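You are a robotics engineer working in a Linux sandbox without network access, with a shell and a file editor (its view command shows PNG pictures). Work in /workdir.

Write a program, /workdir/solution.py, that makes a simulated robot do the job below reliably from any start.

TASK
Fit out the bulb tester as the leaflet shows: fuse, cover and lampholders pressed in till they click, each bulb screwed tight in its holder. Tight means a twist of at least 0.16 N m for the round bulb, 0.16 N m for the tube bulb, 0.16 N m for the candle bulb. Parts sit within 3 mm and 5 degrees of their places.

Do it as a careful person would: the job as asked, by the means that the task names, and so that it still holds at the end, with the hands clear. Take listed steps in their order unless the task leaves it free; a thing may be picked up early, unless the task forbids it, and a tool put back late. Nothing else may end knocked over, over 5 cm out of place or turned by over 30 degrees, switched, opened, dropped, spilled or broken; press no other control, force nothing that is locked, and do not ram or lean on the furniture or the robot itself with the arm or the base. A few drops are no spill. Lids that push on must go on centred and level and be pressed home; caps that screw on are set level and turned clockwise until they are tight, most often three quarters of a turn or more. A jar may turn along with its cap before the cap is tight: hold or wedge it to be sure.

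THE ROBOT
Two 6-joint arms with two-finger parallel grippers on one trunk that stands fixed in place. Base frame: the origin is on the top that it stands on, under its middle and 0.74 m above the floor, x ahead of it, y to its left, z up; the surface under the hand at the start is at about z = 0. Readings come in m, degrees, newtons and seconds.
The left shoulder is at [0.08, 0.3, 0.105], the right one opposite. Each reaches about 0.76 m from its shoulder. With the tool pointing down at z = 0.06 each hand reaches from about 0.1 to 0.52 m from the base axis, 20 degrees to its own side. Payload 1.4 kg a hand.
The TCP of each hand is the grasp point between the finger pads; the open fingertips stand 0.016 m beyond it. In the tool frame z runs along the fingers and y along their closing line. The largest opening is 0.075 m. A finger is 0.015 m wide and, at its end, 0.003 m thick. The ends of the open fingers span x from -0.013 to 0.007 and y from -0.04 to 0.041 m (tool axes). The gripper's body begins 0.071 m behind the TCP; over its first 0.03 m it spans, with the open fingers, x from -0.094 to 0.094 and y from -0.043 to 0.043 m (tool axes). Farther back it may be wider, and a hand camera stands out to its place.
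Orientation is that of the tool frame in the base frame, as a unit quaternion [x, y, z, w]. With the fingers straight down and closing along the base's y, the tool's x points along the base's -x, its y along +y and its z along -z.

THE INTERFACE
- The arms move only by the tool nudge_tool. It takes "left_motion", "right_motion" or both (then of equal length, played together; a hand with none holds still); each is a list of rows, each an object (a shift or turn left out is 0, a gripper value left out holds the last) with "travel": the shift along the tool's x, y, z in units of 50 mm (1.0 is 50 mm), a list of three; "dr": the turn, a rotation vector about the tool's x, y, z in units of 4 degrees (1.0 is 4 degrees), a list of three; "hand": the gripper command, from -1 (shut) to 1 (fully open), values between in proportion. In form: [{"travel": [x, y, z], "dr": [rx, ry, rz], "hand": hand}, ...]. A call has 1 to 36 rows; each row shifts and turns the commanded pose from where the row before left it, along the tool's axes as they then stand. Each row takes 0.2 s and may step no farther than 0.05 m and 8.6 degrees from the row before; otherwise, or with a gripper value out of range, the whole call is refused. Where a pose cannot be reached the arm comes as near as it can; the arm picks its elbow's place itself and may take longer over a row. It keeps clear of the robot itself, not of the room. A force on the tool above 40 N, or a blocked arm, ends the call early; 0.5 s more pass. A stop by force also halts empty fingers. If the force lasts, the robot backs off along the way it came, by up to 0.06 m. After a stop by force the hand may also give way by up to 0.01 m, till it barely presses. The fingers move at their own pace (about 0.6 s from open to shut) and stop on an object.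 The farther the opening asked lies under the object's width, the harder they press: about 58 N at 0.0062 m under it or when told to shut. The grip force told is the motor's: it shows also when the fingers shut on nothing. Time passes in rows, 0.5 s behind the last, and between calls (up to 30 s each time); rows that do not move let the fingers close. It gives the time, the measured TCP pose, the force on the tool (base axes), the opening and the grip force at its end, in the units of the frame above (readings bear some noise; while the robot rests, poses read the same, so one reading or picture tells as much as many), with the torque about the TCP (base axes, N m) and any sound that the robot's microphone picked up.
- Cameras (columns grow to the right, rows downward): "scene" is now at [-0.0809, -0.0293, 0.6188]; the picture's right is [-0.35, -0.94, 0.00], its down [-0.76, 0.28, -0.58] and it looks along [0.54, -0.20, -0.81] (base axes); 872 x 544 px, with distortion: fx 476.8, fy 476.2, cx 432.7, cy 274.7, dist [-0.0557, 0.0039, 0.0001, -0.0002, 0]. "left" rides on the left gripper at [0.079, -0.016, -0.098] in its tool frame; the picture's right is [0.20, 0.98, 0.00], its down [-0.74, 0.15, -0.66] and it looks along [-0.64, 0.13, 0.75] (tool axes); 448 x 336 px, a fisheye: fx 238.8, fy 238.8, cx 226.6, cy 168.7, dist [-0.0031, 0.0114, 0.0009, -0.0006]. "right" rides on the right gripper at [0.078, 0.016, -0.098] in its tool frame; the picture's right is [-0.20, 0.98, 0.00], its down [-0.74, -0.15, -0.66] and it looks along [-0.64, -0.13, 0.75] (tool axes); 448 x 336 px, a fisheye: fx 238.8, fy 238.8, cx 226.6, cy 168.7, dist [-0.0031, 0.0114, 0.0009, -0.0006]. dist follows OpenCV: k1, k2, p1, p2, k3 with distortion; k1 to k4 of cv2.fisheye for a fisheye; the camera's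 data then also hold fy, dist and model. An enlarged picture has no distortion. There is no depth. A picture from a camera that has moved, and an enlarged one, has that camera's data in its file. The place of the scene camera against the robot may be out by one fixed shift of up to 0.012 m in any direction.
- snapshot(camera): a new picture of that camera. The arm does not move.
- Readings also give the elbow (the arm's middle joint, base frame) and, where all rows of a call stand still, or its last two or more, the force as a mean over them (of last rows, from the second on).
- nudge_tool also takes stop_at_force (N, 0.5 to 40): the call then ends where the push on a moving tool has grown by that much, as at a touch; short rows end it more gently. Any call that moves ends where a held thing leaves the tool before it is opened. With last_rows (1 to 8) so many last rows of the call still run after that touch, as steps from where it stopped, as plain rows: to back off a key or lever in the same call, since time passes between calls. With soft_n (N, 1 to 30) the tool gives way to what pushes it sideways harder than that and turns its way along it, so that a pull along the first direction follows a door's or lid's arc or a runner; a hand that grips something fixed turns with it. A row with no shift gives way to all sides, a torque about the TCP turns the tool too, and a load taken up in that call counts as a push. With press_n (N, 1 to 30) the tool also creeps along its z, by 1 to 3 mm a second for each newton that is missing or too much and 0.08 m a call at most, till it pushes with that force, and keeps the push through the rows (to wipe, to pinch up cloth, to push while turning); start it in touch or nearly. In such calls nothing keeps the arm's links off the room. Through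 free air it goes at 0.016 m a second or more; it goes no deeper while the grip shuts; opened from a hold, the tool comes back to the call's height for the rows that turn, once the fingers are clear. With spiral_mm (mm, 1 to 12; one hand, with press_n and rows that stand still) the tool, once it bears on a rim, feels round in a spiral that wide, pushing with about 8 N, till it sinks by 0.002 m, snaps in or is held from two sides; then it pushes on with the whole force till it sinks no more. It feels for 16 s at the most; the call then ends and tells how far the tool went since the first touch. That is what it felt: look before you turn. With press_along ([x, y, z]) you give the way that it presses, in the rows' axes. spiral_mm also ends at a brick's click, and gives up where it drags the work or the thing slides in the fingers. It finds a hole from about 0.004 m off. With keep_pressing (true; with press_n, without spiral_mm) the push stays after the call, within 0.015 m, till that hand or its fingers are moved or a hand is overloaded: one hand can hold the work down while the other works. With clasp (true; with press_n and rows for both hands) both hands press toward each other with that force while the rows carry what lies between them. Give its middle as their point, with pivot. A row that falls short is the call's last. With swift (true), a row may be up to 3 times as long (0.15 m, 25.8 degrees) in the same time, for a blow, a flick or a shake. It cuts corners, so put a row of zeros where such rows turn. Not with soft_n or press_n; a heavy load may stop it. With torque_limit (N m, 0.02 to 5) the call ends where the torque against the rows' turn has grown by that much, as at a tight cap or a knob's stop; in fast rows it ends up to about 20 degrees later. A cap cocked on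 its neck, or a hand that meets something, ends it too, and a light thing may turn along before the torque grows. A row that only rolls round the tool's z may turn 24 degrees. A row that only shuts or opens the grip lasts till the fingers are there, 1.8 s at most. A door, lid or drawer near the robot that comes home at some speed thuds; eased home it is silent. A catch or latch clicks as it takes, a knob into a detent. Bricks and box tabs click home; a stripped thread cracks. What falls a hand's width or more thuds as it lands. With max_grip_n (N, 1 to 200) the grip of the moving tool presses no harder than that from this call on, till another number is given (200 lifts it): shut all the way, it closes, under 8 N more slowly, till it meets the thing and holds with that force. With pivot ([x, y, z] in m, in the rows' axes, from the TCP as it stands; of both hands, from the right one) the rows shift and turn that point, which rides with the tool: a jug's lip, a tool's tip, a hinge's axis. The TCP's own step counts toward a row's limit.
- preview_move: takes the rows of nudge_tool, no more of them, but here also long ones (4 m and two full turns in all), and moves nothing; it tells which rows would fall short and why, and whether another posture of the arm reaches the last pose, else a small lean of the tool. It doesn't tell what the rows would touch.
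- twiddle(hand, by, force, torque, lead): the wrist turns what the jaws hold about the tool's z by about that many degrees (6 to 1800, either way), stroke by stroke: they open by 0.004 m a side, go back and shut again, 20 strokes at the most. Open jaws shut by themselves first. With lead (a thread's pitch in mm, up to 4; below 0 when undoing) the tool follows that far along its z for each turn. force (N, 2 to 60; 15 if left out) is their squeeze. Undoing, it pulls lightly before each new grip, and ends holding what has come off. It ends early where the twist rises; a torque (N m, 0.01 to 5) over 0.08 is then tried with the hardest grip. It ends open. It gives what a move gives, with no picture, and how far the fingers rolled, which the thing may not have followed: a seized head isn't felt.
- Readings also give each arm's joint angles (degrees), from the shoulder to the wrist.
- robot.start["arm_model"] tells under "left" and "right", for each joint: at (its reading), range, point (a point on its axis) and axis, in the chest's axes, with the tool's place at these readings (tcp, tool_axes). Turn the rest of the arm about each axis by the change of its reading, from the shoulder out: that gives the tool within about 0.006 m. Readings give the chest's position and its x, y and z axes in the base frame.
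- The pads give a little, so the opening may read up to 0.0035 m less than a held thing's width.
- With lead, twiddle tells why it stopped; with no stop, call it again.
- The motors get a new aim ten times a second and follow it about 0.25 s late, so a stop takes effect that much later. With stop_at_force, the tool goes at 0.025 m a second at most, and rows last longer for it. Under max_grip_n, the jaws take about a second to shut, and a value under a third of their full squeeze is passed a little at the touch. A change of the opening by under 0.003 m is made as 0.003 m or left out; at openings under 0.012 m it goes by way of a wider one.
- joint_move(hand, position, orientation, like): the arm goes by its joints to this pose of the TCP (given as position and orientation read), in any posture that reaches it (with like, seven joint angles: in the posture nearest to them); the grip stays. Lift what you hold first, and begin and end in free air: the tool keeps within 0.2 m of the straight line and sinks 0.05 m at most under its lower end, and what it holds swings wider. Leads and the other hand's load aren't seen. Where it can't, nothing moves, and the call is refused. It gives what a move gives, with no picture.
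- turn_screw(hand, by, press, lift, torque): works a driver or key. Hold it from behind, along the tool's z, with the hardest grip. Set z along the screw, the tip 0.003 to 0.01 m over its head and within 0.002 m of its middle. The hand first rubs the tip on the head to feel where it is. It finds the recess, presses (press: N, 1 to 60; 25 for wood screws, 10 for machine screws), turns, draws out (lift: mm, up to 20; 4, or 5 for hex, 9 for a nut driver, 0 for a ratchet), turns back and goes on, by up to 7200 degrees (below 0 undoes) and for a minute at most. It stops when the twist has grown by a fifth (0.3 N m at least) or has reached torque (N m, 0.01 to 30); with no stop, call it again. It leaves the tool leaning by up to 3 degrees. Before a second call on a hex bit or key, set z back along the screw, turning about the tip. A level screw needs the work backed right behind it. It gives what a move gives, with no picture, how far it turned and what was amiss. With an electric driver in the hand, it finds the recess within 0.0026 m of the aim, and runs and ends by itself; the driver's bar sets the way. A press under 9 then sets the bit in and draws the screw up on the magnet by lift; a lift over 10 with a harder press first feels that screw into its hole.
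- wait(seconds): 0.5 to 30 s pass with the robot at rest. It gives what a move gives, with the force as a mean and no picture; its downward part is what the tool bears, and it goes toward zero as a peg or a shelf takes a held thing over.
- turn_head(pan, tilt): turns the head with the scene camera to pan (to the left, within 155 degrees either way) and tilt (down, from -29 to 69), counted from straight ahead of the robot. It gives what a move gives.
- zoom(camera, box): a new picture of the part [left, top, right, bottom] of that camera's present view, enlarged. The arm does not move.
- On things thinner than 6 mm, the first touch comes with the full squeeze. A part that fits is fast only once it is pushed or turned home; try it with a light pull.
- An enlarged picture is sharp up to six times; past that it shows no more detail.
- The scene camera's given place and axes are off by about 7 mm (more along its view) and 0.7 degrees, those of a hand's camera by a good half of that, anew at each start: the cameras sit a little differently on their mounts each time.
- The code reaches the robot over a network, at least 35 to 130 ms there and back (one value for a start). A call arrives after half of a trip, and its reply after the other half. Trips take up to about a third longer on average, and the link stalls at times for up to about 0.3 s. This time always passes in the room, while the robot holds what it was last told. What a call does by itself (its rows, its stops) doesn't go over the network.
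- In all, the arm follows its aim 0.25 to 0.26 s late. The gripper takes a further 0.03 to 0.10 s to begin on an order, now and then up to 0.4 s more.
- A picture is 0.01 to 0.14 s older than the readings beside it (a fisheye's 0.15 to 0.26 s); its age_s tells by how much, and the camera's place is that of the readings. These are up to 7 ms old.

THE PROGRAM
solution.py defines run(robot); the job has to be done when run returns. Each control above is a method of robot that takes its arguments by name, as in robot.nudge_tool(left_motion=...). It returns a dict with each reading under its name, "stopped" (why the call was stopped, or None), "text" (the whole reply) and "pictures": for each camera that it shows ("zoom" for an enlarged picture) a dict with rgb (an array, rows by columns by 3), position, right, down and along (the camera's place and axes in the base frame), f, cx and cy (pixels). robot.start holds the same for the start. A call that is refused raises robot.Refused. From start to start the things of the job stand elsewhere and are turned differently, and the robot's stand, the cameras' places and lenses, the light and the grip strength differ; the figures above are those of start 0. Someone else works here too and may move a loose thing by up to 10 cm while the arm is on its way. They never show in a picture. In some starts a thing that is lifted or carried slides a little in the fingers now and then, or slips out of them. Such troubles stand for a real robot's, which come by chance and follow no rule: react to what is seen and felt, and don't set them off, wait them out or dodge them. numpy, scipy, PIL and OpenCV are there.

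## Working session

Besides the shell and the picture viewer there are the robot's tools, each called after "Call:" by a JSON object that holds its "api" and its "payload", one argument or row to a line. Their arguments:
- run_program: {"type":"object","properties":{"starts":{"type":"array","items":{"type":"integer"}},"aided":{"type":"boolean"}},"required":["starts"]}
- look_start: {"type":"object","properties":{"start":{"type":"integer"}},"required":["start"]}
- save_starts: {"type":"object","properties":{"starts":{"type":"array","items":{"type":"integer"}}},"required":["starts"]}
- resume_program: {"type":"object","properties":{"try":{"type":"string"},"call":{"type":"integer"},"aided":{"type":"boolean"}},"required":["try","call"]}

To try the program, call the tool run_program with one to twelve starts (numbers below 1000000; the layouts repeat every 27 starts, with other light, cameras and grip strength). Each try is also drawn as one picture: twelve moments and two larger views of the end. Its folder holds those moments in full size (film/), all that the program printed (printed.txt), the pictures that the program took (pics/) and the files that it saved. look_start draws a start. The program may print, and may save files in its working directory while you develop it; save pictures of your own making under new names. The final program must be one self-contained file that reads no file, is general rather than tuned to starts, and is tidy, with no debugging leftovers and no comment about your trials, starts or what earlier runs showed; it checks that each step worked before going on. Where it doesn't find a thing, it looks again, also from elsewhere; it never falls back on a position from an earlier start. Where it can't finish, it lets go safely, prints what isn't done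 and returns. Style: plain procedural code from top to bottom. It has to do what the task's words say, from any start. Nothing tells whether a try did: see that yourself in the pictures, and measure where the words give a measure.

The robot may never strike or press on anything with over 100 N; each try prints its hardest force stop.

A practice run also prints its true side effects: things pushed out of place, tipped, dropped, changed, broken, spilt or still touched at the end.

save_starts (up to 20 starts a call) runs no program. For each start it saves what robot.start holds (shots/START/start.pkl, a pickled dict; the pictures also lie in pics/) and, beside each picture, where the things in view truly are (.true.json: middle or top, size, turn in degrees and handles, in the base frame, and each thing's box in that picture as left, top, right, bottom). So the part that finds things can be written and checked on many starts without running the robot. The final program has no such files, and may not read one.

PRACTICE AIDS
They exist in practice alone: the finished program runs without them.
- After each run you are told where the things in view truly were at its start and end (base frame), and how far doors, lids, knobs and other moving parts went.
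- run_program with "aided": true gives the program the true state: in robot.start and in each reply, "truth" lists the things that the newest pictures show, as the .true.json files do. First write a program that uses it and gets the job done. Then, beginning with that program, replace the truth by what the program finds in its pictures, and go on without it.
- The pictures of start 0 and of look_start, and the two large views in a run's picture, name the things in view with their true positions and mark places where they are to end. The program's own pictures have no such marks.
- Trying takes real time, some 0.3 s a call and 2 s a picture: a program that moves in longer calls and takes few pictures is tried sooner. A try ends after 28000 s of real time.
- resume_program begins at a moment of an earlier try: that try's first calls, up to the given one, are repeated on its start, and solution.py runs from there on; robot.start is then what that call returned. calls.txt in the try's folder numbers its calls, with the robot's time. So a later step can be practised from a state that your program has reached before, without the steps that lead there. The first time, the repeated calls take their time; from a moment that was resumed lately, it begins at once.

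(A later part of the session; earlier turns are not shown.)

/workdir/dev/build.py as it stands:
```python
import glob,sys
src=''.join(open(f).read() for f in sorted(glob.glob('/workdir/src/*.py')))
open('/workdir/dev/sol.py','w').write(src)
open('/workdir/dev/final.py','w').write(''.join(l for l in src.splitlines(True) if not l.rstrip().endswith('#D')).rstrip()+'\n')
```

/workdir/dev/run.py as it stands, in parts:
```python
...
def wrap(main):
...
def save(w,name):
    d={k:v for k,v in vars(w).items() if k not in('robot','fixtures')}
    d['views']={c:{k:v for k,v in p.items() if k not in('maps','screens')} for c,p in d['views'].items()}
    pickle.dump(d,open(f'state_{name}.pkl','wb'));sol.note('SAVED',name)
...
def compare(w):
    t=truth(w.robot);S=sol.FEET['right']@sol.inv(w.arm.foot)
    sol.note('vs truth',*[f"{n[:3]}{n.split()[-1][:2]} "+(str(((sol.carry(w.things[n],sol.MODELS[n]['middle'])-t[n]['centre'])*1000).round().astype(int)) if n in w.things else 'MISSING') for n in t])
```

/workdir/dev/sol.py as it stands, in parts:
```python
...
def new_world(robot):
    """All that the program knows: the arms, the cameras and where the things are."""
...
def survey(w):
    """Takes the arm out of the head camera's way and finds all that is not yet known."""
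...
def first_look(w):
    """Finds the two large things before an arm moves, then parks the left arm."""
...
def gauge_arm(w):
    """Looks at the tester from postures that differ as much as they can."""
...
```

```bash
cd /workdir && cat src/d_motion.py src/e_looking.py
```

```text
# ---------------------------------------------------------------- moving

ROOM = 0.05


class Setback(Exception):
    """A step did not go as planned."""


def new_world(robot):
    """All that the program knows: the arms, the cameras and where the things are."""
    start = robot.start
    arms = [SimpleNamespace(side=side, errors=0 * LIKELY_ERRORS, sightings=[],
                            told_mount=inv(read_pose(start, side)) @ camera_pose(start["pictures"][side]))
            for side in ("right", "left")]
    w = SimpleNamespace(robot=robot, arm=arms[0], idle=arms[1], things={}, fixtures=fixtures(), held=None, grip=None,
                        views=dict(start["pictures"]), head_fix=np.eye(4),
                        gains={camera: white_balance(shot["rgb"]) for camera, shot in start["pictures"].items()})
    take_readings(w, start)
    return w


def take_readings(w, reply):
    w.reply = reply
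    for arm in (w.arm, w.idle):
        arm.read = read_pose(reply, arm.side)
        arm.opening = reply[arm.side + "_gripper_width"]
        arm.foot = true_foot(arm, arm.errors)
        arm.q = true_posture(arm.errors, posture_for(arm.read, FEET[arm.side]))
        arm.tool = tool_pose(arm.q, arm.foot)


def change_arms(w):
    w.arm, w.idle = w.idle, w.arm


def nudge(w, rows, **options):
    for first in range(0, len(rows), 36):
        take_readings(w, w.robot.nudge_tool(**{w.arm.side + "_motion": rows[first:first + 36]}, **options))
        if w.reply["stopped"]:
            break
    return w.reply


def still(count):
    return [{"travel": [0, 0, 0]}] * count


def rows_along(arm, postures, speed):
    """Rows that lead through closely spaced true postures, easing in and out. speed is in m a second."""
    q = motor_posture(arm.errors, np.vstack([arm.q, postures]))
    poses = tool_pose(q, FEET[arm.side])
    steps = gap(poses[:-1], poses[1:])
    way = np.r_[0, np.cumsum(np.maximum(norm(steps[:, :3], axis=1), 0.3 * norm(steps[:, 3:], axis=1)))]
    count = int(way[-1] / (0.2 * speed)) + 3
    paces = np.minimum(np.minimum(np.arange(count) + 0.5, count - 0.5 - np.arange(count)), 2)
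    marks = np.r_[0, np.cumsum(paces)] / paces.sum() * way[-1]
    poses = tool_pose(np.stack([np.interp(marks, way, joint) for joint in q.T], 1), FEET[arm.side])
    return [{"travel": (step[:3] / 0.05).tolist(), "dr": (step[3:] / rad(4)).tolist()}
            for step in gap(np.eye(4), inv(poses[:-1]) @ poses[1:])]


def line_to(arm, T):
    """The postures on the straight way to a true tool pose."""
    postures = posture_for(nudged(arm.tool, np.linspace(0, gap(arm.tool, T), 20)), arm.foot)
    if np.isnan(postures).any():
        raise Setback("out of reach")
    return postures


def travel(w, postures, speed=0.18, rest=2):
    reply = nudge(w, rows_along(w.arm, postures, speed) + still(rest))
    miss = gap(w.arm.tool, tool_pose(postures[-1], w.arm.foot))
    note("travel", np.degrees(w.arm.q), "miss", miss[:3] * 1000, np.degrees(miss[3:]))  #D
    if reply["stopped"] or norm(miss[:3]) > 0.02 or norm(miss[3:]) > rad(6):
        raise Setback("the arm did not arrive: %s" % reply["stopped"])


def slide(w, T, speed=0.08, rest=2):
    travel(w, line_to(w.arm, T), speed, rest)


def settle(w, T, within=0.0005):
    """Brings the soft arm to a pose by correcting what is left of the way a few times."""
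    for _ in range(4):
        miss = gap(w.arm.tool, T)
        if norm(miss[:3]) < within and norm(miss[3:]) < 12 * within:
            break
        slide(w, T, rest=4)


def set_jaws(w, opening, **options):
    return nudge(w, [{"hand": float(np.clip(opening / 0.0375 - 1, -1, 1))}] + still(3), **options)


def surroundings(w, skip=()):
    """Models and poses of all that is known to stand on the bench."""
    stand = w.arm.foot @ inv(FEET[w.arm.side])
    return ([(model, stand @ T) for model, T in w.fixtures]
            + [(MODELS[name], T) for name, T in w.things.items() if name not in skip])


def room_at(w, P, radii, skip=()):
    """The gap, up to ROOM, between each ball and the nearest thing."""
    room = np.full(P.shape[:-1], ROOM)
    radii = radii + 0 * room
    for model, T in surroundings(w, skip):
        away = P - carry(T, model["middle"])
        near = np.einsum("...i,...i", away, away) < (model["reach"] + radii + ROOM) ** 2
        if near.any():
            room[near] = np.minimum(room[near], distance(model, carry(inv(T), P[near])) - radii[near]
                                    - model.get("margin", 0))
    others, sizes = arm_balls(w.idle.q, w.idle.foot, w.idle.opening)
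    near = ((P > others.min(0) - 0.12) & (P < others.max(0) + 0.12)).all(-1)
    others, sizes = others[sizes > 0.01], sizes[sizes > 0.01] + 0.02
    room[near] = np.minimum(room[near], (cdist(P[near], others) - sizes).min(1) - radii[near])
    return room


def clearance(w, q, opening, load=(), skip=()):
    """For each posture, the least gap around the arm, and that around the fingers and the points they carry."""
    P, radii = arm_balls(q, w.arm.foot, opening)
    upper, hand = slice(len(ARM_BALLS[1])), slice(-len(hand_balls(0)), -2 * len(FINGER_BALLS))
    own = norm(P[:, upper, None] - P[:, None, hand], axis=-1) - radii[upper, None] - radii[hand]
    P, radii = P[:, 3:], radii[3:]
    if len(load):
        P, radii = np.hstack([P, carry(tool_pose(q, w.arm.foot), load)]), np.r_[radii, np.zeros(len(load))]
    room = np.minimum(room_at(w, P, radii, skip), P[..., Z] - radii)
    return np.c_[np.minimum(room[:, radii >= 0.01].min(1), 2 * own.min((1, 2))), room[:, radii < 0.01].min(1)]


def joint_room(arm, q):
    """How far each posture is from the nearest end of a joint's range."""
    q = q - arm.errors[OFFSETS]
    return np.nan_to_num(np.minimum(q - LOWEST, HIGHEST - q).min(-1), nan=-1)


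def find_path(w, goal):
    """A way in joint space: the straight one, bent at three points till it keeps well clear of things."""
    arm = w.arm
    load = carry(inv(w.grip), MODELS[w.held]["skin"][:40]) if w.held else ()
    knots = [0, 0.15, 0.5, 0.85, 1]
    corners = arm.q + np.outer(knots, goal - arm.q)
    wanted = ROOM * (0.7 if arm.sightings else 1)

    def between_corners(count):
        return np.array([np.interp(np.linspace(0, 1, count), [0, 0.2, 0.5, 0.8, 1], row) for row in np.eye(5)]).T

    def cost(options, count=31):
        postures = (between_corners(count) @ options).reshape(-1, 6)
        room = clearance(w, postures, arm.opening, load).min(1).reshape(-1, count)
        tight = np.maximum(1 - room / wanted, 0) ** 2
        length = norm(np.diff(options, axis=1) * [1, 1, 1, 0.6, 0.6, 0.3], axis=2).sum(1)
        return length + 10 * tight.mean(1) + 10 * tight.max(1), room

    for size in np.tile(np.geomspace(0.4, 0.06, 4), 8):
        room = cost(corners[None], 121)[1][0]
        rising = np.linspace(0, 0.2, 121) - 0.003
        if (room >= np.minimum(0.7 * wanted, np.minimum(room[0] + rising, room[-1] + rising[::-1]))).all():
            break
        bends = rng.normal(size=(40, 1, 6)) * rng.uniform(size=(40, 1, 6)) * rng.integers(2, size=(40, 3, 1)) * size
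        bends[0] = 0
        options = np.tile(corners, (40, 1, 1))
        options[:, 1:4] = np.clip(corners[1:4] + bends, LOWEST + arm.errors[OFFSETS], HIGHEST + arm.errors[OFFSETS])
        corners = options[cost(options)[0].argmin()]
    room = cost(corners[None], 121)[1][0]
    note("path", (room[::10] * 1000).round(), room.min() * 1000)  #D
    if room.min() < min(room[0], room[-1], 0.008) - 0.003:
        raise Setback("no free way")
    return between_corners(121) @ corners


def go(w, goal, rest=2):
    travel(w, find_path(w, goal), rest=rest)


# ---------------------------------------------------------------- looking

PARKED = rad([0, -25, 80, 0, 0, 0])
OUT_OF_SIGHT = rad([-140, 20, 90, 60, 0, 0])
SEARCH_ORDER = ["fuse cover", "tube bulb", "bulb block", "candle bulb", "fuse cradle", "brown lampholder",
                "black lampholder", "round bulb", "white lampholder", "cartridge fuse"]


def look(w, camera, points=None):
    """A picture from the "scene" or the "hand" camera, enlarged around the points if any are given."""
    arm = w.arm
    source = "scene" if camera == "scene" else arm.side
    mount = true_mount(arm, arm.errors)
    if points is None:
        picture = w.views[source] = w.robot.snapshot(camera=source)["pictures"][source]
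    else:
        whole = w.views[source]
        uv = pixels(dict(whole, pose=w.head_fix @ camera_pose(whole) if camera == "scene" else arm.tool @ mount),
                    points)
        size = np.array(whole["rgb"].shape[1::-1])
        border = np.array([0, 0] if camera == "scene" else [60, 10])
        low, high = np.clip([uv.min(0), uv.max(0)], border, size - border)
        half = np.maximum((high - low) / 2, 38)
        middle = np.clip((low + high) / 2, half, size - half)
        picture = w.robot.zoom(camera=source, box=np.r_[middle - half, middle + half].astype(int).tolist())
        picture = picture["pictures"]["zoom"]
    picture = dict(picture, gains=w.gains[source], screens=surroundings(w))
    if camera == "scene":
        picture.update(pose=w.head_fix @ camera_pose(picture), tool=arm.tool)
        balls = [arm_balls(a.q, a.foot, a.opening) for a in (arm, w.idle)]
        middles, radii = (np.concatenate(part) for part in zip(*balls))
        picture["masked"] = ball_mask(picture, middles[radii > 0.01], radii[radii > 0.01] + 0.004)
    else:
        tool = true_tool(arm, arm.errors, camera_pose(picture) @ inv(arm.told_mount))
        picture.update(pose=tool @ mount, tool=tool, lens=arm.errors[LENS], masked=0)
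    picture["masked"] = picture["masked"] | finger_mask(picture, picture["tool"], arm.opening)
    if w.held:
        picture["screens"].append((MODELS[w.held], picture["tool"] @ inv(w.grip)))
    return picture


def around(name, T, margin):
    """Points that enclose a thing with a margin."""
    P = carry(T, MODELS[name]["skin"][:60])
    return P + margin * unit(P - P.mean(0))


def overview(w, pan, tilt):
    """A picture from the head, whose place is corrected by where the tester appears in it."""
    take_readings(w, w.robot.turn_head(pan=pan, tilt=tilt))
    picture = look(w, "scene")
    guesses = [w.things["tester"]] if "tester" in w.things else [T for _, T in candidates(picture, "tester", keep=5)]
    fit = best_fit(picture, "tester", guesses, spread(10, 15, 0.7, 3))
    if fit["share"] > 0.6 and fit["count"] > 150:
        close = look(w, "scene", around("tester", fit["pose"], 0.01))
        T = best_fit(close, "tester", [fit["pose"]], spread(2, 3, 0.7, 0.7))["pose"]
        level = shift(T[:3, 3] * [1, 1, 0]) @ spin(Z, np.arctan2(T[Y, X], T[X, X])) @ MODELS["tester"]["rests"][0]
        w.head_fix = w.things.setdefault("tester", level) @ inv(T) @ w.head_fix
        picture.update(pose=w.head_fix @ camera_pose(picture), screens=surroundings(w))
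    return picture


def find_leaflet(w, picture):
    guesses = [T for match, T in candidates(picture, "leaflet", keep=6) if match > 0.1]
    fit = best_fit(picture, "leaflet", 2 * guesses, spread(15, 6, 1, 5))
    if fit["share"] > 0.7 and fit["count"] > 30:
        w.things["leaflet"] = fit["pose"]


def inspect(w, camera, name, T, doubt):
    """Takes a close look for a thing within doubt of T. Gives its pose, or None if it isn't there."""
    picture = look(w, camera, around(name, T, doubt + 0.01))
    guesses = candidates(picture, name, carry(T, MODELS[name]["middle"]), doubt, keep=2)
    fit = best_fit(picture, name, [T] + [pose for match, pose in guesses[:8] if match > 0.2], spread(2, 0.4, 0.4, 6))
    if fit["count"]:
        turns = np.outer(rad([0, -30, -15, 15, 30, 45]), [0, 0, 0, 0, 0, 1])
        fit = best_fit(picture, name, nudged(fit["pose"], turns, MODELS[name]["middle"]), spread(0.7, 0.4, 0.4, 5))
    note("inspect", camera, name, fit["match"], fit["share"], fit["count"])  #D
    return fit["pose"] if fit["match"] > 0.3 and fit["share"] > 0.5 and fit["count"] > 30 else None


def find_in(w, picture, camera, name):
    """Looks closely at the likeliest places of a thing in a picture, and notes it if it is there."""
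    picture["screens"] = surroundings(w)
    tried = []
    for match, T in candidates(picture, name):
        middle = carry(T, MODELS[name]["middle"])
        if match > 0.25 and len(tried) < 4 and all(norm(middle - other) > 0.02 for other in tried):
            tried.append(middle)
            pose = inspect(w, camera, name, T, 0.012)
            if pose is not None:
                w.things[name] = pose
                return True
    return False


def survey(w):
    """Takes the arm out of the head camera's way and finds all that is not yet known."""
    go(w, OUT_OF_SIGHT)
    for pan, tilt in ((-25, 56), (-55, 56), (15, 56)):
        missing = [name for name in SEARCH_ORDER if name not in w.things]
        if missing:
            picture = overview(w, pan, tilt)
            if pan == -25:
                find_leaflet(w, picture)
                places = rng.uniform([0, -0.8, 0], [0.7, 0.3, 0], (3000, 3))
                blue = cv2.erode(bluish(picture["rgb"]).astype(np.uint8), np.ones((15, 15)), borderValue=0)
                w.bench = places[pick_pixels(blue, pixels(picture, places)) > 0]
            for name in missing:
                find_in(w, picture, "scene", name)


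def first_look(w):
    """Finds the two large things before an arm moves, then parks the left arm."""
    for pan, tilt in ((-12, 50), (20, 50), (-45, 50)):
        find_leaflet(w, overview(w, pan, tilt))
        if "leaflet" in w.things:
            break
    change_arms(w)
    go(w, PARKED)
    change_arms(w)


# ---------------------------------------------------------------- gauging the arm and its camera

def note_sighting(arm, picture, fit, read, looseness):
    """Keeps a fit of the tester (with the tool's pose as read) or of the fingers (without) as a measurement."""
    doubt = inv(fit["firmness"] + np.eye(9))
    weights = np.linalg.cholesky(inv(doubt / 2 + np.diag(np.r_[looseness, 0, 0, 0] ** 2))).T
    arm.sightings.append(SimpleNamespace(eye=picture["pose"], pose=fit["pose"], read=read, weights=weights,
                                         best=doubt @ fit["pull"] + np.r_[np.zeros(6), picture["lens"]]))


def solve_errors(w):
    """Finds the errors of the joints, the foot and the hand camera that explain all sightings."""
    arm = w.arm
    eye, pose, weights, best = (np.array([getattr(s, key) for s in arm.sightings])
                                for key in ("eye", "pose", "weights", "best"))
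    tester = np.array([s.read is not None for s in arm.sightings])
    reads = np.array([s.read for s in arm.sightings if s.read is not None])

    def misses(errors):
        steps = gap(pose, eye @ inv(true_mount(arm, errors)))
        if tester.any():
            seen = inv(true_tool(arm, errors, reads) @ true_mount(arm, errors)) @ w.things["tester"]
            steps[tester] = gap(pose[tester], eye[tester] @ seen, MODELS["tester"]["middle"])
        return np.c_[steps, np.tile(errors[LENS], (len(steps), 1))] - best

    def weighted(x):
        return np.r_[(weights @ misses(x * LIKELY_ERRORS)[..., None]).ravel(), x]

    arm.errors = least_squares(weighted, arm.errors / LIKELY_ERRORS, loss="soft_l1", f_scale=2).x * LIKELY_ERRORS
    arm.misses = (misses(arm.errors) + best)[:, :6]  #D
    take_readings(w, w.reply)


def gauge_fingers(w):
    """Finds where the hand camera sits from the outline of the fingers."""
    arm, views = w.arm, []
    for opening in (0.048, 0.075):
        set_jaws(w, opening)
        picture = look(w, "hand", carry(arm.tool, np.vstack(jaw_model(arm.opening + 0.02)["lines"]) + [0, 0, 0.01]))
        picture.update(pose=true_mount(arm, arm.errors), masked=0 * picture["masked"], screens=[])
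        picture["rgb"] = np.minimum(picture["rgb"], 90)
        views.append((picture, jaw_model(arm.opening)))
    freedom = spread(4, 4, 0.7, 0.7)
    fits = [edge_fit(views, edge_search(views, edge_search(views, np.eye(4), freedom), freedom / 3), 3 * freedom)
            for _ in range(4)]
    fit = max(fits, key=lambda fit: fit["share"])
    for p, m in views: edge_terms(p, m, fit["pose"], 1); shown(p, "fingers %.2f" % fit["share"])  #D
    note("fingers", np.array([f["share"] for f in fits]), gap(np.eye(4), fit["pose"]) * 1000)  #D
    if fit["share"] > 0.7:
        note_sighting(arm, views[0][0], fit, None, spread(0.4, 0.4, 0.4, 0.4))
        solve_errors(w)


def viewpoints(w, targets, near, far, count=3000):
    """Free postures in which the hand camera looks at one of the targets from between near and far."""
    slant = rng.uniform(0, rad(55), count)
    eyes = (shift(rng.choice(targets, count)) @ spin(Z, rng.uniform(-np.pi, np.pi, count)) @ spin(Y, np.pi - slant)
            @ spin(Z, rng.uniform(-np.pi, np.pi, count)) @ shift(np.outer(rng.uniform(near, far, count), -UP)))
    q = posture_for(eyes @ spin(X, rad(-10)) @ inv(true_mount(w.arm, w.arm.errors)), w.arm.foot)
    q = q[joint_room(w.arm, q) > rad(4)]
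    return q[clearance(w, q, 0.075).min(1) > 0.9 * ROOM]


def sight_tester(w):
    """Measures the tester with the hand camera and refines the arm's errors by it."""
    tester, model = w.things["tester"], MODELS["tester"]
    picture = look(w, "hand", around("tester", tester, 0.02))
    guesses = [tester]
    if len(w.arm.sightings) < 6:
        doubt = spread(15, 15, 3, 3)
        poses = nudged(tester, rng.normal(size=(1500, 6)) * doubt * 1.5, model["middle"])
        guesses += [T for _, T in colour_search(picture, colour_maps(picture), model, poses, doubt, 4)]
    T = best_fit(picture, "tester", guesses, spread(4, 4, 1.5, 1.5))["pose"]
    halves = [model["skin"][side * model["skin"][:, X] > 0] * 1.05 for side in (1, -1)]
    views = [(look(w, "hand", carry(T, half)), model) for half in halves]
    fit = edge_fit(views, edge_search(views, T, spread(1, 1, 0.5, 0.5)), spread(5, 5, 2, 2))
    note("tester", fit["share"], fit["count"], gap(tester, fit["pose"]) * 1000)  #D
    if fit["share"] > 0.65 and fit["count"] > 150:
        note_sighting(w.arm, picture, fit, camera_pose(picture) @ inv(w.arm.told_mount), spread(0.6, 0.6, 0.15, 0.15))
        solve_errors(w)


def gauge_arm(w):
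    """Looks at the tester from postures that differ as much as they can."""
    arm = w.arm
    options = viewpoints(w, carry(w.things["tester"], mm([[x, 0, 30] for x in range(-100, 101, 20)])), 0.18, 0.28)
    chosen = [options[norm(options[:, 4:], axis=1).argmin()]]
    for _ in range(11):
        chosen.append(options[cdist(options, chosen, w=[4, 2, 2, 1, 1.5, 0.4]).min(1).argmax()])
    for count in range(len(chosen)):
        go(w, chosen.pop(cdist([arm.q], chosen).argmin() if count else 0), rest=4)
        if sum(s.read is None for s in arm.sightings) < 2:
            gauge_fingers(w)
        sight_tester(w)
    note("errors", np.degrees(arm.errors[:12]), arm.errors[12:] * 1000, "\n", arm.misses * 1000)  #D
    if len(arm.sightings) < 7:
        raise Setback("the hand camera could not be gauged")
```

```bash
cd /workdir && cat src/f_grips.py
```

```text
# ---------------------------------------------------------------- the parts, their places and their grips

def grip_at(point, tilt, inset, turn=0):
    """The tool's pose in a part's frame that has the point between the pads, inset mm from their ends."""
    on_pad = mm([min(6 - inset, -2.5), 0, 16 - inset])
    return shift(mm(point)) @ spin(Z, rad(turn)) @ spin(Y, rad(180 + tilt)) @ shift(-on_pad)


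def part(name, place, twins, grips, **facts):
    """twins: the turns that leave the part as it is; grips: (tool pose, width, cost of using it at the place)."""
    pad = mm([[x, side, z] for z in range(-28, 17, 4) for x in np.linspace(0.82 * z - 20, 6, 8) for side in (1, -1)])
    grips = [(G, width / 1000, cost) for G, width, cost in grips
             if distance(MODELS[name], carry(G, pad * [1.15, width / 2, 1.1])).min() > -0.0003]
    poses, widths, costs = map(np.array, zip(*grips))
    return SimpleNamespace(name=name, place=place, twins=twins, grips=poses, widths=widths, costs=costs, **facts)


def turns(count):
    return spin(Z, np.linspace(0, 2 * np.pi, count, endpoint=False))


def both_ways(*tilts):
    return sorted({sign * tilt for tilt in tilts for sign in (1, -1)})


def fuse_part():
    grips = [(grip_at([0, 0, 0], 90 + tilt, 4 - abs(tilt) / 10), 10.1, abs(tilt) / 5) for tilt in both_ways(0, 6)]
    return part("cartridge fuse", shift(mm([120, 0, 45.7])) @ spin(Y, rad(90)),
                np.concatenate([turns(24), spin(X, np.pi) @ turns(24)]), grips, steady=1, entry=0.007, squeeze=40)


def cover_part():
    grips = [(grip_at([x, 0, 18], tilt, 11, turn), width, abs(tilt) / 30 + abs(x) / 5 + turn / 200)
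             for tilt in both_ways(0, 15, 30, 40, 50, 90)
             for x, turn, width in ((0, 0, 34), (18, 0, 34), (-18, 0, 34), (0, 90, 58))]
    return part("fuse cover", shift(mm([120, 0, 30])), turns(2), grips, steady=3, entry=0.021, squeeze=40)


def holder_part(name, x):
    width = 2000 * MODELS[name]["profile"][0, 1]
    grips = [(grip_at([0, 0, height], tilt, inset, turn), width, abs(tilt) / 60 + 2 / inset)
             for tilt in both_ways(0, 15, 30, 40, 46, 52, 58, 65, 75, 90, 115, 135, 160)
             for turn in range(0, 90, 15) for height, inset in ((30, 12), (34, 8))]
    return part(name, shift(mm([x, 0, 22])), turns(4), grips, steady=2, entry=0.008, squeeze=40)


def bulb_part(name, holder, height):
    width = 2000 * MODELS[name]["profile"][:, 1].max()
    grips = [(grip_at([0, 0, height], tilt, inset), width, abs(tilt) / 100 + 4 / inset)
             for tilt in both_ways(0, 20, 35, 50, 60, 70, 80, 90, 105, 120, 135, 160) for inset in (8, 11)]
    return part(name, holder.place @ shift(mm([0, 0, 28])), turns(24), grips, steady=1, entry=0.016, squeeze=25,
                holder=holder.name)


NEVER = 99.0
HOLDERS = [holder_part("white lampholder", -125), holder_part("black lampholder", -40),
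           holder_part("brown lampholder", 40)]
BULBS = [bulb_part("round bulb", HOLDERS[0], 56), bulb_part("tube bulb", HOLDERS[1], 62),
         bulb_part("candle bulb", HOLDERS[2], 58)]
PARTS = [fuse_part(), cover_part()] + HOLDERS + BULBS
BACK = shift([0, 0, -0.04])


def access_cost(w, part, tools, opening, touching=NEVER):
    """How tight it is for the open hand to come to each of these poses, and to leave it upward."""
    stations = np.stack([tools, tools @ shift(BACK[:3, 3] / 2), tools @ BACK, shift(0.025 * UP) @ tools], -3)
    q = posture_for(stations, w.arm.foot)
    joints, balls = joint_room(w.arm, q).min(-1), hand_balls(opening)
    ok = joints > 0
    ok[ok] = (carry(tools[ok], balls[:, :3])[..., Z] - balls[:, 3]).min(1) > -0.006
    costs = np.full(ok.shape, NEVER)
    if ok.any():
        body, fingers = clearance(w, q[ok].reshape(-1, 6), opening, skip=[part.name]).reshape(-1, 4, 2).min(1).T
        costs[ok] = np.minimum(2 * np.exp(-body / 0.008) + 2 * np.exp(-fingers / 0.002) + np.exp(-joints[ok] / rad(5))
                               + 2 * np.abs(tools[ok][:, Z, Y]) + 0.1 * norm(q[ok][:, 0, 4:], axis=1), NEVER)
        costs[ok] += touching * ((body < 0.001) | (fingers < 0))
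    return costs


def grip_options(w, part, poses, grips, openings):
    """For each pose of the part and each grip: the cost of taking or leaving it so, and the tool's pose."""
    tools = poses[:, None, None] @ part.twins @ grips[:, None]
    costs = np.zeros(tools.shape[:3])
    for opening in set(openings):
        costs[:, openings == opening] = access_cost(w, part, tools[:, openings == opening], opening)
    best = costs.argmin(2)
    return costs.min(2), tools[(*np.indices(best.shape), best)]


def pinch(model, grips):
    """Centres each grip on what lies between its pads. Gives the grips, their widths and how unsure they are."""
    x, y, z = np.moveaxis(carry(inv(grips).astype(np.float32), model["cloud"]), -1, 0)
    inset = np.minimum(np.minimum(0.006 - x, 0.016 - z), (x + 0.02 - 0.82 * z) / 1.3)
    outer, inner, touch = [], [], []
    for out in (y, -y):
        outer.append(np.where(inset > -0.002, out, -0.05).max(1))
        inner.append(np.where(inset > 0.004, out, -0.1).max(1))
        at = (inset > -0.002) & (out > outer[-1][:, None] - 0.0004)
        touch.append(np.array([(x * at).sum(1), (z * at).sum(1)]) / (at.sum(1) + 1e-6))
    widths = np.maximum(outer[0] + outer[1], 0.005)
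    slope, skew = np.subtract(outer, inner).max(0) / 0.006, norm(touch[0] - touch[1], axis=0) / widths
    lever = norm(carry(inv(grips), model["middle"][None])[:, 0, ::2] - touch[0].T, axis=1)
    unsure = 10 * slope + 8 * skew + 30 * lever + NEVER * ((widths > 0.068) | (z.min(1) < -0.05))
    return grips @ shift(np.outer(outer[0] - outer[1], [0, 0.5, 0])), widths, unsure


def awkward_grip(w, part):
    """Searches for any grip that can take a part which lies far off or close to something: (grip, width, opening)."""
    model, T, count = MODELS[part.name], w.things[part.name], 20000
    core = carry(T, model["middle"] + rng.choice(model["skin"] - model["middle"], count) * [0.3, 0.3, 0.8])
    tools = (shift(core) @ spin(Z, rng.uniform(-np.pi, np.pi, count)) @ spin(Y, np.pi - rng.uniform(0, 1.2, count))
             @ spin(Z, rng.uniform(-np.pi, np.pi, count)) @ shift(mm([1, 0, -11])))
    tools = tools[joint_room(w.arm, posture_for(tools, w.arm.foot)) > rad(1)][:1000]
    if not len(tools):
        return None
    for size in np.geomspace(1, 0.15, 12):
        grips, widths, costs = pinch(model, inv(T) @ tools)
        tools, openings = T @ grips, np.round(widths / 0.002 + 2.5) * 0.002
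        for opening in set(openings):
            costs[openings == opening] += access_cost(w, part, tools[openings == opening], opening, 2)
        order = np.argsort(costs)[:25]
        steps = rng.normal(size=(200, 6)) * spread(2, 2, 7, 7) * size
        tools = np.concatenate([tools[order], nudged(tools[rng.choice(order, 200)], steps, mm([0, 0, 11]))])
    best = order[0]
    note("awkward", part.name, costs[best], pinch(model, grips[[best]])[2], widths[best] * 1000, "at", carry(grips[best], mm([0, 0, 11])) * 1000, "y up", tools[0][2, 1])  #D
    return grips[best], widths[best], openings[best]


def goal_pose(w, part):
    return w.things["tester"] @ part.place


def free_rests(w, part, count):
    """Poses in which the part could be set down on a clear patch of the bench."""
    model = MODELS[part.name]
    places = w.bench[norm(w.bench - FEET["right"][:3, 3], axis=1) < 0.55]
    places = places[room_at(w, places + 0.02 * UP, model["reach"], [part.name]) > 0.02]
    rests = rng.choice(model["rests"][:part.steady], count)
    return shift(rng.choice(places, count)) @ spin(Z, rng.uniform(0, 2 * np.pi, count)) @ rests


def plan_move(w, part):
    """Chooses a grip and where to take the part with it: to its place, or else to where it can be gripped anew."""
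    poses = np.array([w.things[part.name], goal_pose(w, part)])
    grips, widths, openings = part.grips, part.widths, part.widths + 0.012
    if grip_options(w, part, poses[:1], grips, openings)[0].min() > 3.5:
        extra = awkward_grip(w, part)
        if extra:
            grips, widths, openings = (np.concatenate([old, [new]]) for old, new in zip((grips, widths, openings), extra))
    costs, tools = grip_options(w, part, poses, grips, openings)
    costs[1] += np.r_[part.costs, NEVER][:len(grips)]
    for good_enough in (4, 7, 9, 12, NEVER):
        onward = np.r_[NEVER, 0, np.full(len(poses) - 2, NEVER)]
        for _ in range(2):
            onward[2:] = 1.5 + (costs[2:] + (costs + onward[:, None]).min(0)).min(1)
        total = costs[0] + costs + onward[:, None]
        stop, grip = np.unravel_index(total.argmin(), total.shape)
        if total.min() < good_enough:
            note("plan", part.name, "stop", stop, "cost", total.min(), costs[0, grip], costs[stop, grip], "tilts", np.degrees(np.arccos(-tools[[0, stop], grip, 2, 2])), np.sign(tools[[0, stop], grip, 2, 0]))  #D
            return SimpleNamespace(cost=total.min(), grip=grips[grip], width=widths[grip], opening=openings[grip],
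                                   direct=stop == 1, take=tools[0, grip], leave=tools[stop, grip])
        if costs[0].min() >= NEVER:
            break
        more = free_rests(w, part, 25)
        more_costs, more_tools = grip_options(w, part, more, grips, openings)
        poses, costs, tools = map(np.concatenate, ((poses, more), (costs, more_costs), (tools, more_tools)))
    return None
```

View /workdir/start0/pics/000_scene.png

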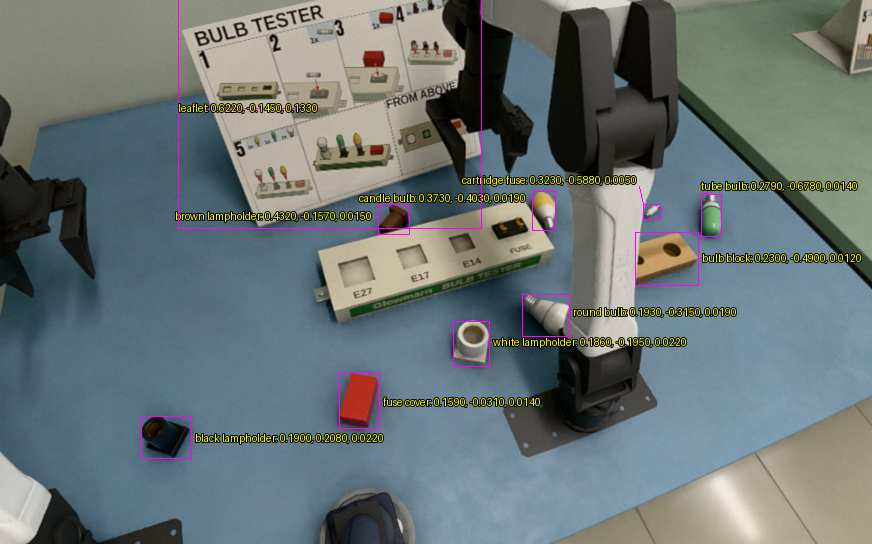

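```bash
cd /workdir && ls runs && ls runs/011* && cat dev/rec.py dev/off.py dev/tile.py dev/t7.py && cat runs/011_start2/notes.txt | cut -c1-200 | head -60
```

```text
002_start1
004_start1
005_start10
006_start10
007_start10
008_start2
008_start8
008_start9
009_start1
009_start12
009_start21
009_start22
009_start3
009_start9
010_start1
010_start2
011_start17
011_start2
runs/011_start17:
calls.txt
film
film.png
fit
log.pkl
notes.txt
pics
printed.txt
solution.py
state_a.pkl
views.pkl

runs/011_start2:
calls.txt
film
film.png
fit
log.pkl
notes.txt
pics
printed.txt
solution.py
state_a.pkl
views.pkl
import pickle, time, copy, numpy as np
class Rec:
    def __init__(s,robot):
        s.r=robot; s.start=robot.start; s.Refused=robot.Refused; s.log=[]; s.npic=0; s.notes=[]
        s.log.append(('start',{},s.strip(robot.start),0))
    def strip(s,r):
        o={k:v for k,v in r.items() if k!='pictures'}
        o['pictures']={c:dict({k:v for k,v in p.items() if k!='rgb'},file=f'{len(s.log):03d}_{c}.png') for c,p in r.get('pictures',{}).items()}
        for c,p in r.get('pictures',{}).items(): p['file']=f'{len(s.log):03d}_{c}.png'
        if o['pictures']: s.npic+=1
        return o
    def __getattr__(s,n):
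        def f(**k):
            t=time.time()
            try: r=getattr(s.r,n)(**k)
            except s.Refused as e:
                s.log.append((n,k,{'text':'REFUSED '+str(e),'pictures':{}},time.time()-t)); raise
            s.log.append((n,k,s.strip(r),time.time()-t)); return r
        return f
    def save(s): pickle.dump((s.log,s.notes),open('log.pkl','wb'))
import sys,pickle,json,time,os,glob
import sol
from sol import *
from tile import tile
np.set_printoptions(precision=2,suppress=True,linewidth=200)
def load(run):
    run='/workdir/runs/'+run;log,notes=pickle.load(open(run+'/log.pkl','rb'))
    nums=iter(sorted({int(f.split('_')[0]) for f in os.listdir(run+'/pics')}))
    for l in log:
        if l[2]['pictures']:
            n=next(nums)
            for c,p in l[2]['pictures'].items(): p['path']=f'{run}/pics/{n:03d}_{c}.png'
    return log
def pic(l):
    p=dict(list(l[2]['pictures'].values())[0]);p['rgb']=cv2.imread(p['path'])[...,::-1].copy()
    p.update(pose=camera_pose(p),screens=[],masked=np.zeros(p['rgb'].shape[:2],'u1'),gains=white_balance(p['rgb']));return p
def draw(p):
    im=p['rgb'][...,::-1].copy()
    for u in p.get('drawn',[]):cv2.circle(im,tuple((u*16).astype(int)),10,(0,0,255),-1,16,4)
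    return im
def show(ims,c,w):cv2.imwrite('/workdir/view/t.jpg',tile(ims,c,w))
import sys, cv2, numpy as np
def tile(ims,cols,w=None,labels=None):
    if w: ims=[cv2.resize(i,(w,int(round(i.shape[0]*w/i.shape[1]))),interpolation=cv2.INTER_AREA) for i in ims]
    H=max(i.shape[0] for i in ims);W=max(i.shape[1] for i in ims)
    rows=(len(ims)+cols-1)//cols
    o=np.zeros((rows*H,cols*W,3),np.uint8)
    for k,i in enumerate(ims):
        i=i.copy()
        if labels: cv2.putText(i,labels[k],(4,14),0,0.45,(0,255,255),1)
        o[k//cols*H:k//cols*H+i.shape[0],k%cols*W:k%cols*W+i.shape[1]]=i
    return o
if __name__=='__main__':
    cols=int(sys.argv[1]);w=int(sys.argv[2]);fs=sys.argv[3:]
    cv2.imwrite('/workdir/view/t.jpg',tile([cv2.imread(f) for f in fs],cols,w or None,[f.split('/')[-1][:-4] for f in fs]))
from off import *
Wd=pickle.load(open('worlds.pkl','rb'))
def world(s):
    w=new_world(SimpleNamespace(start=pickle.load(open(f'../shots/{s}/start.pkl','rb'))));w.things=dict(Wd[s]);w.idle.q=PARKED
    P=rng.uniform([0,-.8,0],[.7,.3,0],(3000,3));w.bench=P[carry(inv(w.things['tester']),P)[:,1]>-.25];return w
AW=[]
sol.note=lambda *a:AW.append('[aw %.1f u%.1f w%.0f h%.0f y%.1f]'%(a[2],a[3][0],a[4],a[6][2],a[8])) if a[0]=='awkward' else 0
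if __name__=='__main__':
  for s in map(int,sys.argv[1:]):
    w=world(s);o=f'{s:2d}';t0=time.time()
    for p in PARTS:
        if p.name not in w.things:o+=' | ?';continue
        m=plan_move(w,p)
        if m is None:
            c=grip_options(w,p,np.array([w.things[p.name],goal_pose(w,p)]),p.grips,p.widths+.012)[0];o+=' | NONE %.0f %.0f r%.2f'%(c[0].min(),(c[1]+p.costs).min(),norm(carry(w.things[p.name],MODELS[p.name]['middle'])[:2]-[.06,-.3]))
        else:o+=' | %s%.1f %d,%d'%('' if m.direct else 'VIA',m.cost,*[np.degrees(np.arccos(-T[2,2].clip(-1,1)))*np.sign(T[2,0]+1e-6) for T in(m.take,m.leave)])
        w.things[p.name]=goal_pose(w,p);o+=''.join(AW);AW.clear()
    print(o,'%.0fs'%(time.time()-t0),flush=True)
[3 1s r8] path [23. 43. 50. 50. 50. 50. 50. 50. 50. 50. 50. 50. 50.] 22.6
[4 11s r11] travel [ -0.49 -24.94  80.36  -0.15  -0.56   0.33] miss [-2.16  0.7   2.21] [ 0.05 -0.28 -0.15]
[4 11s r11] path [50. 50. 50. 50. 50. 50. 50. 50. 50. 50. 50. 50. 50.] 50
[5 17s r15] travel [-139.85   20.56   89.4    60.41   -0.26    0.13] miss [-0.49  1.91  0.69] [-0.03  0.46 -0.06]
[9 19s r23] inspect scene fuse cover 0.203 0.99 95
[10 19s r24] inspect scene fuse cover 0.256 0.99 95
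[11 19s r26] inspect scene fuse cover 0.0814 0.409 27
[12 19s r29] inspect scene tube bulb 0.922 0.867 202
[13 19s r31] inspect scene bulb block 0.788 0.667 138
[14 19s r34] inspect scene candle bulb 0.879 0.714 175
[15 19s r37] inspect scene fuse cradle 0.639 0.791 238
[16 19s r40] inspect scene brown lampholder 0.42 0.947 216
[17 19s r43] inspect scene black lampholder 0.582 0.881 207
[18 19s r46] inspect scene round bulb 0.839 0.729 159
[19 19s r49] inspect scene white lampholder 0.788 0.923 217
[20 19s r51] inspect scene cartridge fuse 0.82 0.865 186
[24 40s r57] inspect scene fuse cover 0.147 0.385 25
[25 40s r59] inspect scene fuse cover 0.159 0.257 19
[29 45s r65] inspect scene fuse cover 0.344 1 96
[29 45s r65] vs truth whila [-4  4 -2] roubu [-4  5 -1] blala [-4  3 -2] tubbu [-4  5 -1] brola [-4  3 -1] canbu [-5  7 -1] carfu [-6  6  0] fusco [-5  4 -1] fuscr [-6  6 -2] bulbl [-4  6 -1] leale [ 
[29 45s r65] path [50. 50. 50. 50. 50. 50. 50. 50. 50. 50. 50. 50. 50.] 50
[30 54s r69] travel [20.64 12.26 85.52 82.59 -5.77 -0.37] miss [-1.49 -0.35  5.31] [ 0.28 -0.57  0.29]
[34 58s r73] fingers [0.98 0.97 0.98 0.97] [ 3.18 -2.25  3.14 -0.35 -9.96 -2.46]
[37 58s r76] tester 0.927 836 [  7.7   -0.32   5.17  -2.65 -22.24 -80.09]
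[37 58s r76] path [50. 50. 50. 50. 50. 50. 50. 50. 50. 50. 50. 50. 50.] 50
[38 63s r78] travel [ 46.62 -16.39 113.24  68.37   4.19 -21.49] miss [ 0.47 -0.68 -1.51] [-0.08 -0.29  0.15]
[42 66s r81] fingers [0.97 0.98 0.98 0.97] [ 0.06 -0.05  0.   -0.28 -0.9  -2.01]
[45 66s r84] tester 0.916 752 [ 1.02  2.96  5.44 16.88 -6.42 -4.58]
[45 66s r84] path [50. 50. 50. 50. 50. 50. 50. 50. 50. 50. 50. 50. 50.] 50
[46 72s r87] travel [ 82.18  12.01  98.73  81.04  32.24 -25.94] miss [-0.49  0.84  1.  ] [-0.45 -0.07  0.5 ]
[49 72s r89] tester 0.917 683 [-3.24 -0.09 -0.6  10.11  2.    0.18]
[49 72s r90] path [50. 50. 50. 50. 50. 50. 50. 50. 50. 50. 50. 50. 50.] 50
[50 77s r92] travel [ 49.03  21.46  89.06  83.92  36.2  -97.93] miss [ 0.64 -3.45 -2.68] [ 0.06  0.69 -0.43]
[53 77s r95] tester 0.755 564 [ 1.7  -3.73  0.4  -3.21 -6.42 -5.3 ]
[53 77s r95] path [50. 50. 50. 50. 50. 50. 50. 50. 50. 50. 50. 50. 50.] 50
[54 81s r97] travel [  59.65  -10.73  132.28   45.89   31.82 -114.06] miss [-1.74  2.21 -0.27] [ 0.72 -0.52  0.44]
[57 81s r99] tester 0.889 623 [-0.58  0.26  0.39 -2.7  -0.92  0.05]
[57 81s r99] path [50. 50. 50. 50. 50. 50. 50. 50. 50. 50. 50. 50. 50.] 50
[58 85s r101] travel [ 100.98  -41.42  156.73   36.49   52.95 -108.22] miss [0.21 1.55 0.27] [-0.41 -0.19 -0.33]
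[61 85s r103] tester 0.933 790 [-0.03 -0.4  -0.35  1.12  2.17 -1.33]
[61 85s r103] path [50. 50. 50. 50. 50. 44. 39. 36. 33. 34. 37. 38. 41.] 33
[62 90s r105] travel [  22.49  -40.54  150.64   29.63   -6.93 -102.73] miss [ 1.88 -1.08  2.01] [ 0.48  0.18 -0.41]
[65 90s r108] tester 0.863 689 [ 0.13 -0.36 -0.46  0.62  2.06 -4.6 ]
[65 90s r108] path [40. 42. 41. 38. 37. 36. 41. 49. 50. 50. 50. 50. 50.] 36
[66 96s r111] travel [  0.51 -17.28 122.93  53.44 -26.36   6.9 ] miss [-0.68 -0.19 -1.92] [-0.2   0.36  0.14]
[69 96s r113] tester 0.909 725 [ 0.59 -0.12  0.89  1.52  2.23 -1.9 ]
[69 96s r113] path [50. 50. 50. 50. 50. 50. 50. 50. 50. 50. 50. 50. 50.] 50
[70 100s r115] travel [ 38.94 -45.3  148.34  35.11 -15.46  77.84] miss [-1.   -0.12 -2.17] [-0.05 -0.46  0.07]
[73 100s r117] tester 0.913 838 [-1.71  0.41 -0.59 -1.17  3.8   4.17]
[73 100s r117] path [50. 50. 50. 50. 50. 50. 50. 50. 50. 50. 50. 50. 50.] 50
[74 104s r119] travel [55.67 -0.28 97.72 74.4   9.1  98.89] miss [ 1.03  0.19 -0.37] [-0.59  0.58 -0.1 ]
[77 104s r121] tester 0.876 796 [ 0.14  0.4  -0.17  0.66 -2.17  0.6 ]
[77 104s r121] path [50. 50. 50. 50. 50. 50. 50. 50. 50. 50. 50. 50. 50.] 50
[78 109s r124] travel [ 13.24   7.13 111.58  71.24 -47.19 110.1 ] miss [ 1.09 -1.02  0.06] [ 0.77  0.17 -0.49]
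[81 109s r126] tester 0.841 663 [ 0.32 -0.47  0.43 -3.53 -2.49 -2.2 ]
[81 109s r126] path [50. 50. 50. 50. 50. 50. 50. 50. 50. 50. 50. 50. 50.] 50
[82 114s r129] travel [-25.48 -11.8  144.76  35.32 -62.47  90.54] miss [0.49 0.42 0.75] [-0.3  -0.58  0.31]
[85 114s r130] tester 0.927 752 [ 1.33 -0.64 -0.36 -3.12 -4.15 -3.61]
[85 114s r130] errors [-0.03  0.28  1.1   1.59 -1.05 -5.36  0.    0.05 -0.06  0.76  0.63  0.  ] [  8.97   6.62  -5.32  -1.77 -17.42  -4.64  -3.63   2.67  -3.75   1.74   0.45   4.64   2.04   1.35   3.7
 [[ 0.32  0.11  0.61 -1.37  9.5  -2.19]
```

```bash
cd /workdir && python dev/build.py && cat > solution.py <<'E'
import sys; sys.path.insert(0,'/workdir/dev')
from run import *
from sol import *
import sol
def main(robot):
    w=new_world(robot)
    first_look(w);survey(w);compare(w)
    gauge_arm(w);compare(w);save(w,'a')
run=wrap(main)
E
```

```text
(no output)
```

Call:
{"api": "run_program", "payload": {
  "starts": [2,8],
  "aided": true
}}

```text
start 2: the program ran to its end; ended at 113 s after 69 calls; force stops 0; side effects: none; picture: runs/012_start2/film.png
truly, at the start (base frame, m): white lampholder middle [0.296, 0.077, 0.022], turned -129.0 degrees; round bulb middle [0.164, -0.235, 0.019], turned -160.0 degrees; black lampholder middle [0.201, 0.109, 0.022], turned 10.0 degrees; tube bulb middle [0.24, -0.197, 0.014], turned -120.0 degrees; brown lampholder middle [0.108, 0.045, 0.015], turned -94.0 degrees; candle bulb middle [0.457, -0.559, 0.017], turned -74.0 degrees; cartridge fuse middle [0.342, -0.291, 0.005], turned -23.0 degrees; fuse cover middle [0.35, -0.008, 0.014], turned -5.0 degrees; fuse cradle middle [0.495, -0.325, 0.012], turned -45.0 degrees; bulb block middle [0.438, -0.396, 0.012], turned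 -45.0 degrees; leaflet middle [0.562, 0.085, 0.133], turned -57.0 degrees
truly, at the end (base frame, m): white lampholder middle [0.296, 0.077, 0.022], turned -129.0 degrees; round bulb middle [0.164, -0.235, 0.019], turned -160.0 degrees; black lampholder middle [0.201, 0.109, 0.022], turned 10.0 degrees; tube bulb middle [0.24, -0.197, 0.014], turned -120.0 degrees; brown lampholder middle [0.108, 0.045, 0.015], turned -94.0 degrees; candle bulb middle [0.457, -0.559, 0.017], turned -74.0 degrees; cartridge fuse middle [0.342, -0.291, 0.005], turned -23.0 degrees; fuse cover middle [0.35, -0.008, 0.014], turned -5.0 degrees; leaflet middle [0.562, 0.085, 0.133], turned -57.0 degrees; fuse cradle middle [0.495, -0.325, 0.012], turned -45.0 degrees
ecent call last):
  File "/workdir/dev/run.py", line 21, in run
    try: main(R)
         ~~~~^^^
  File "solution.py", line 8, in main
    gauge_arm(w);compare(w);save(w,'a')
    ~~~~~~~~~^^^
  File "/workdir/dev/sol.py", line 1058, in gauge_arm
    go(w, chosen.pop(cdist([arm.q], chosen).argmin() if count else 0), rest=4)
    ~~^^^^^^^^^^^^^^^^^^^^^^^^^^^^^^^^^^^^^^^^^^^^^^^^^^^^^^^^^^^^^^^^^^^^^^^^
  File "/workdir/dev/sol.py", line 842, in go
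    travel(w, find_path(w, goal), rest=rest)
    ~~~~~~^^^^^^^^^^^^^^^^^^^^^^^^^^^^^^^^^^
  File "/workdir/dev/sol.py", line 744, in travel
    raise Setback("the arm did not arrive: %s" % reply["stopped"])
sol.Setback: the arm did not arrive: None

start 8: the program ran to its end; ended at 119 s after 77 calls; force stops 0; side effects: none; picture: runs/012_start8/film.png
truly, at the start (base frame, m): white lampholder middle [0.339, -0.226, 0.022], turned -58.0 degrees; round bulb middle [0.225, -0.36, 0.019], turned 173.0 degrees; black lampholder middle [0.161, -0.044, 0.022], turned 178.0 degrees; tube bulb middle [0.475, -0.523, 0.014], turned -76.0 degrees; brown lampholder middle [0.233, 0.141, 0.015], turned 65.0 degrees; candle bulb middle [0.17, -0.21, 0.017], turned 154.0 degrees; cartridge fuse middle [0.348, -0.307, 0.005], turned -63.0 degrees; fuse cover middle [0.197, -0.109, 0.014], turned 59.0 degrees; bulb block middle [0.509, -0.396, 0.012], turned -45.0 degrees; fuse cradle middle [0.566, -0.325, 0.012], turned -45.0 degrees; leaflet middle [0.608, -0.019, 0.133], turned -50.0 degrees
truly, at the end (base frame, m): white lampholder middle [0.284, -0.226, 0.022], turned -58.0 degrees; round bulb middle [0.225, -0.36, 0.019], turned 173.0 degrees; black lampholder middle [0.161, -0.044, 0.022], turned 178.0 degrees; tube bulb middle [0.475, -0.523, 0.014], turned -76.0 degrees; brown lampholder middle [0.233, 0.141, 0.015], turned 65.0 degrees; candle bulb middle [0.17, -0.21, 0.017], turned 154.0 degrees; cartridge fuse middle [0.348, -0.307, 0.005], turned -63.0 degrees; fuse cover middle [0.197, -0.109, 0.014], turned 59.0 degrees; leaflet middle [0.608, -0.019, 0.133], turned -50.0 degrees; fuse cradle middle [0.566, -0.325, 0.012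], turned -45.0 degrees; bulb block middle [0.509, -0.396, 0.012], turned -45.0 degrees
```

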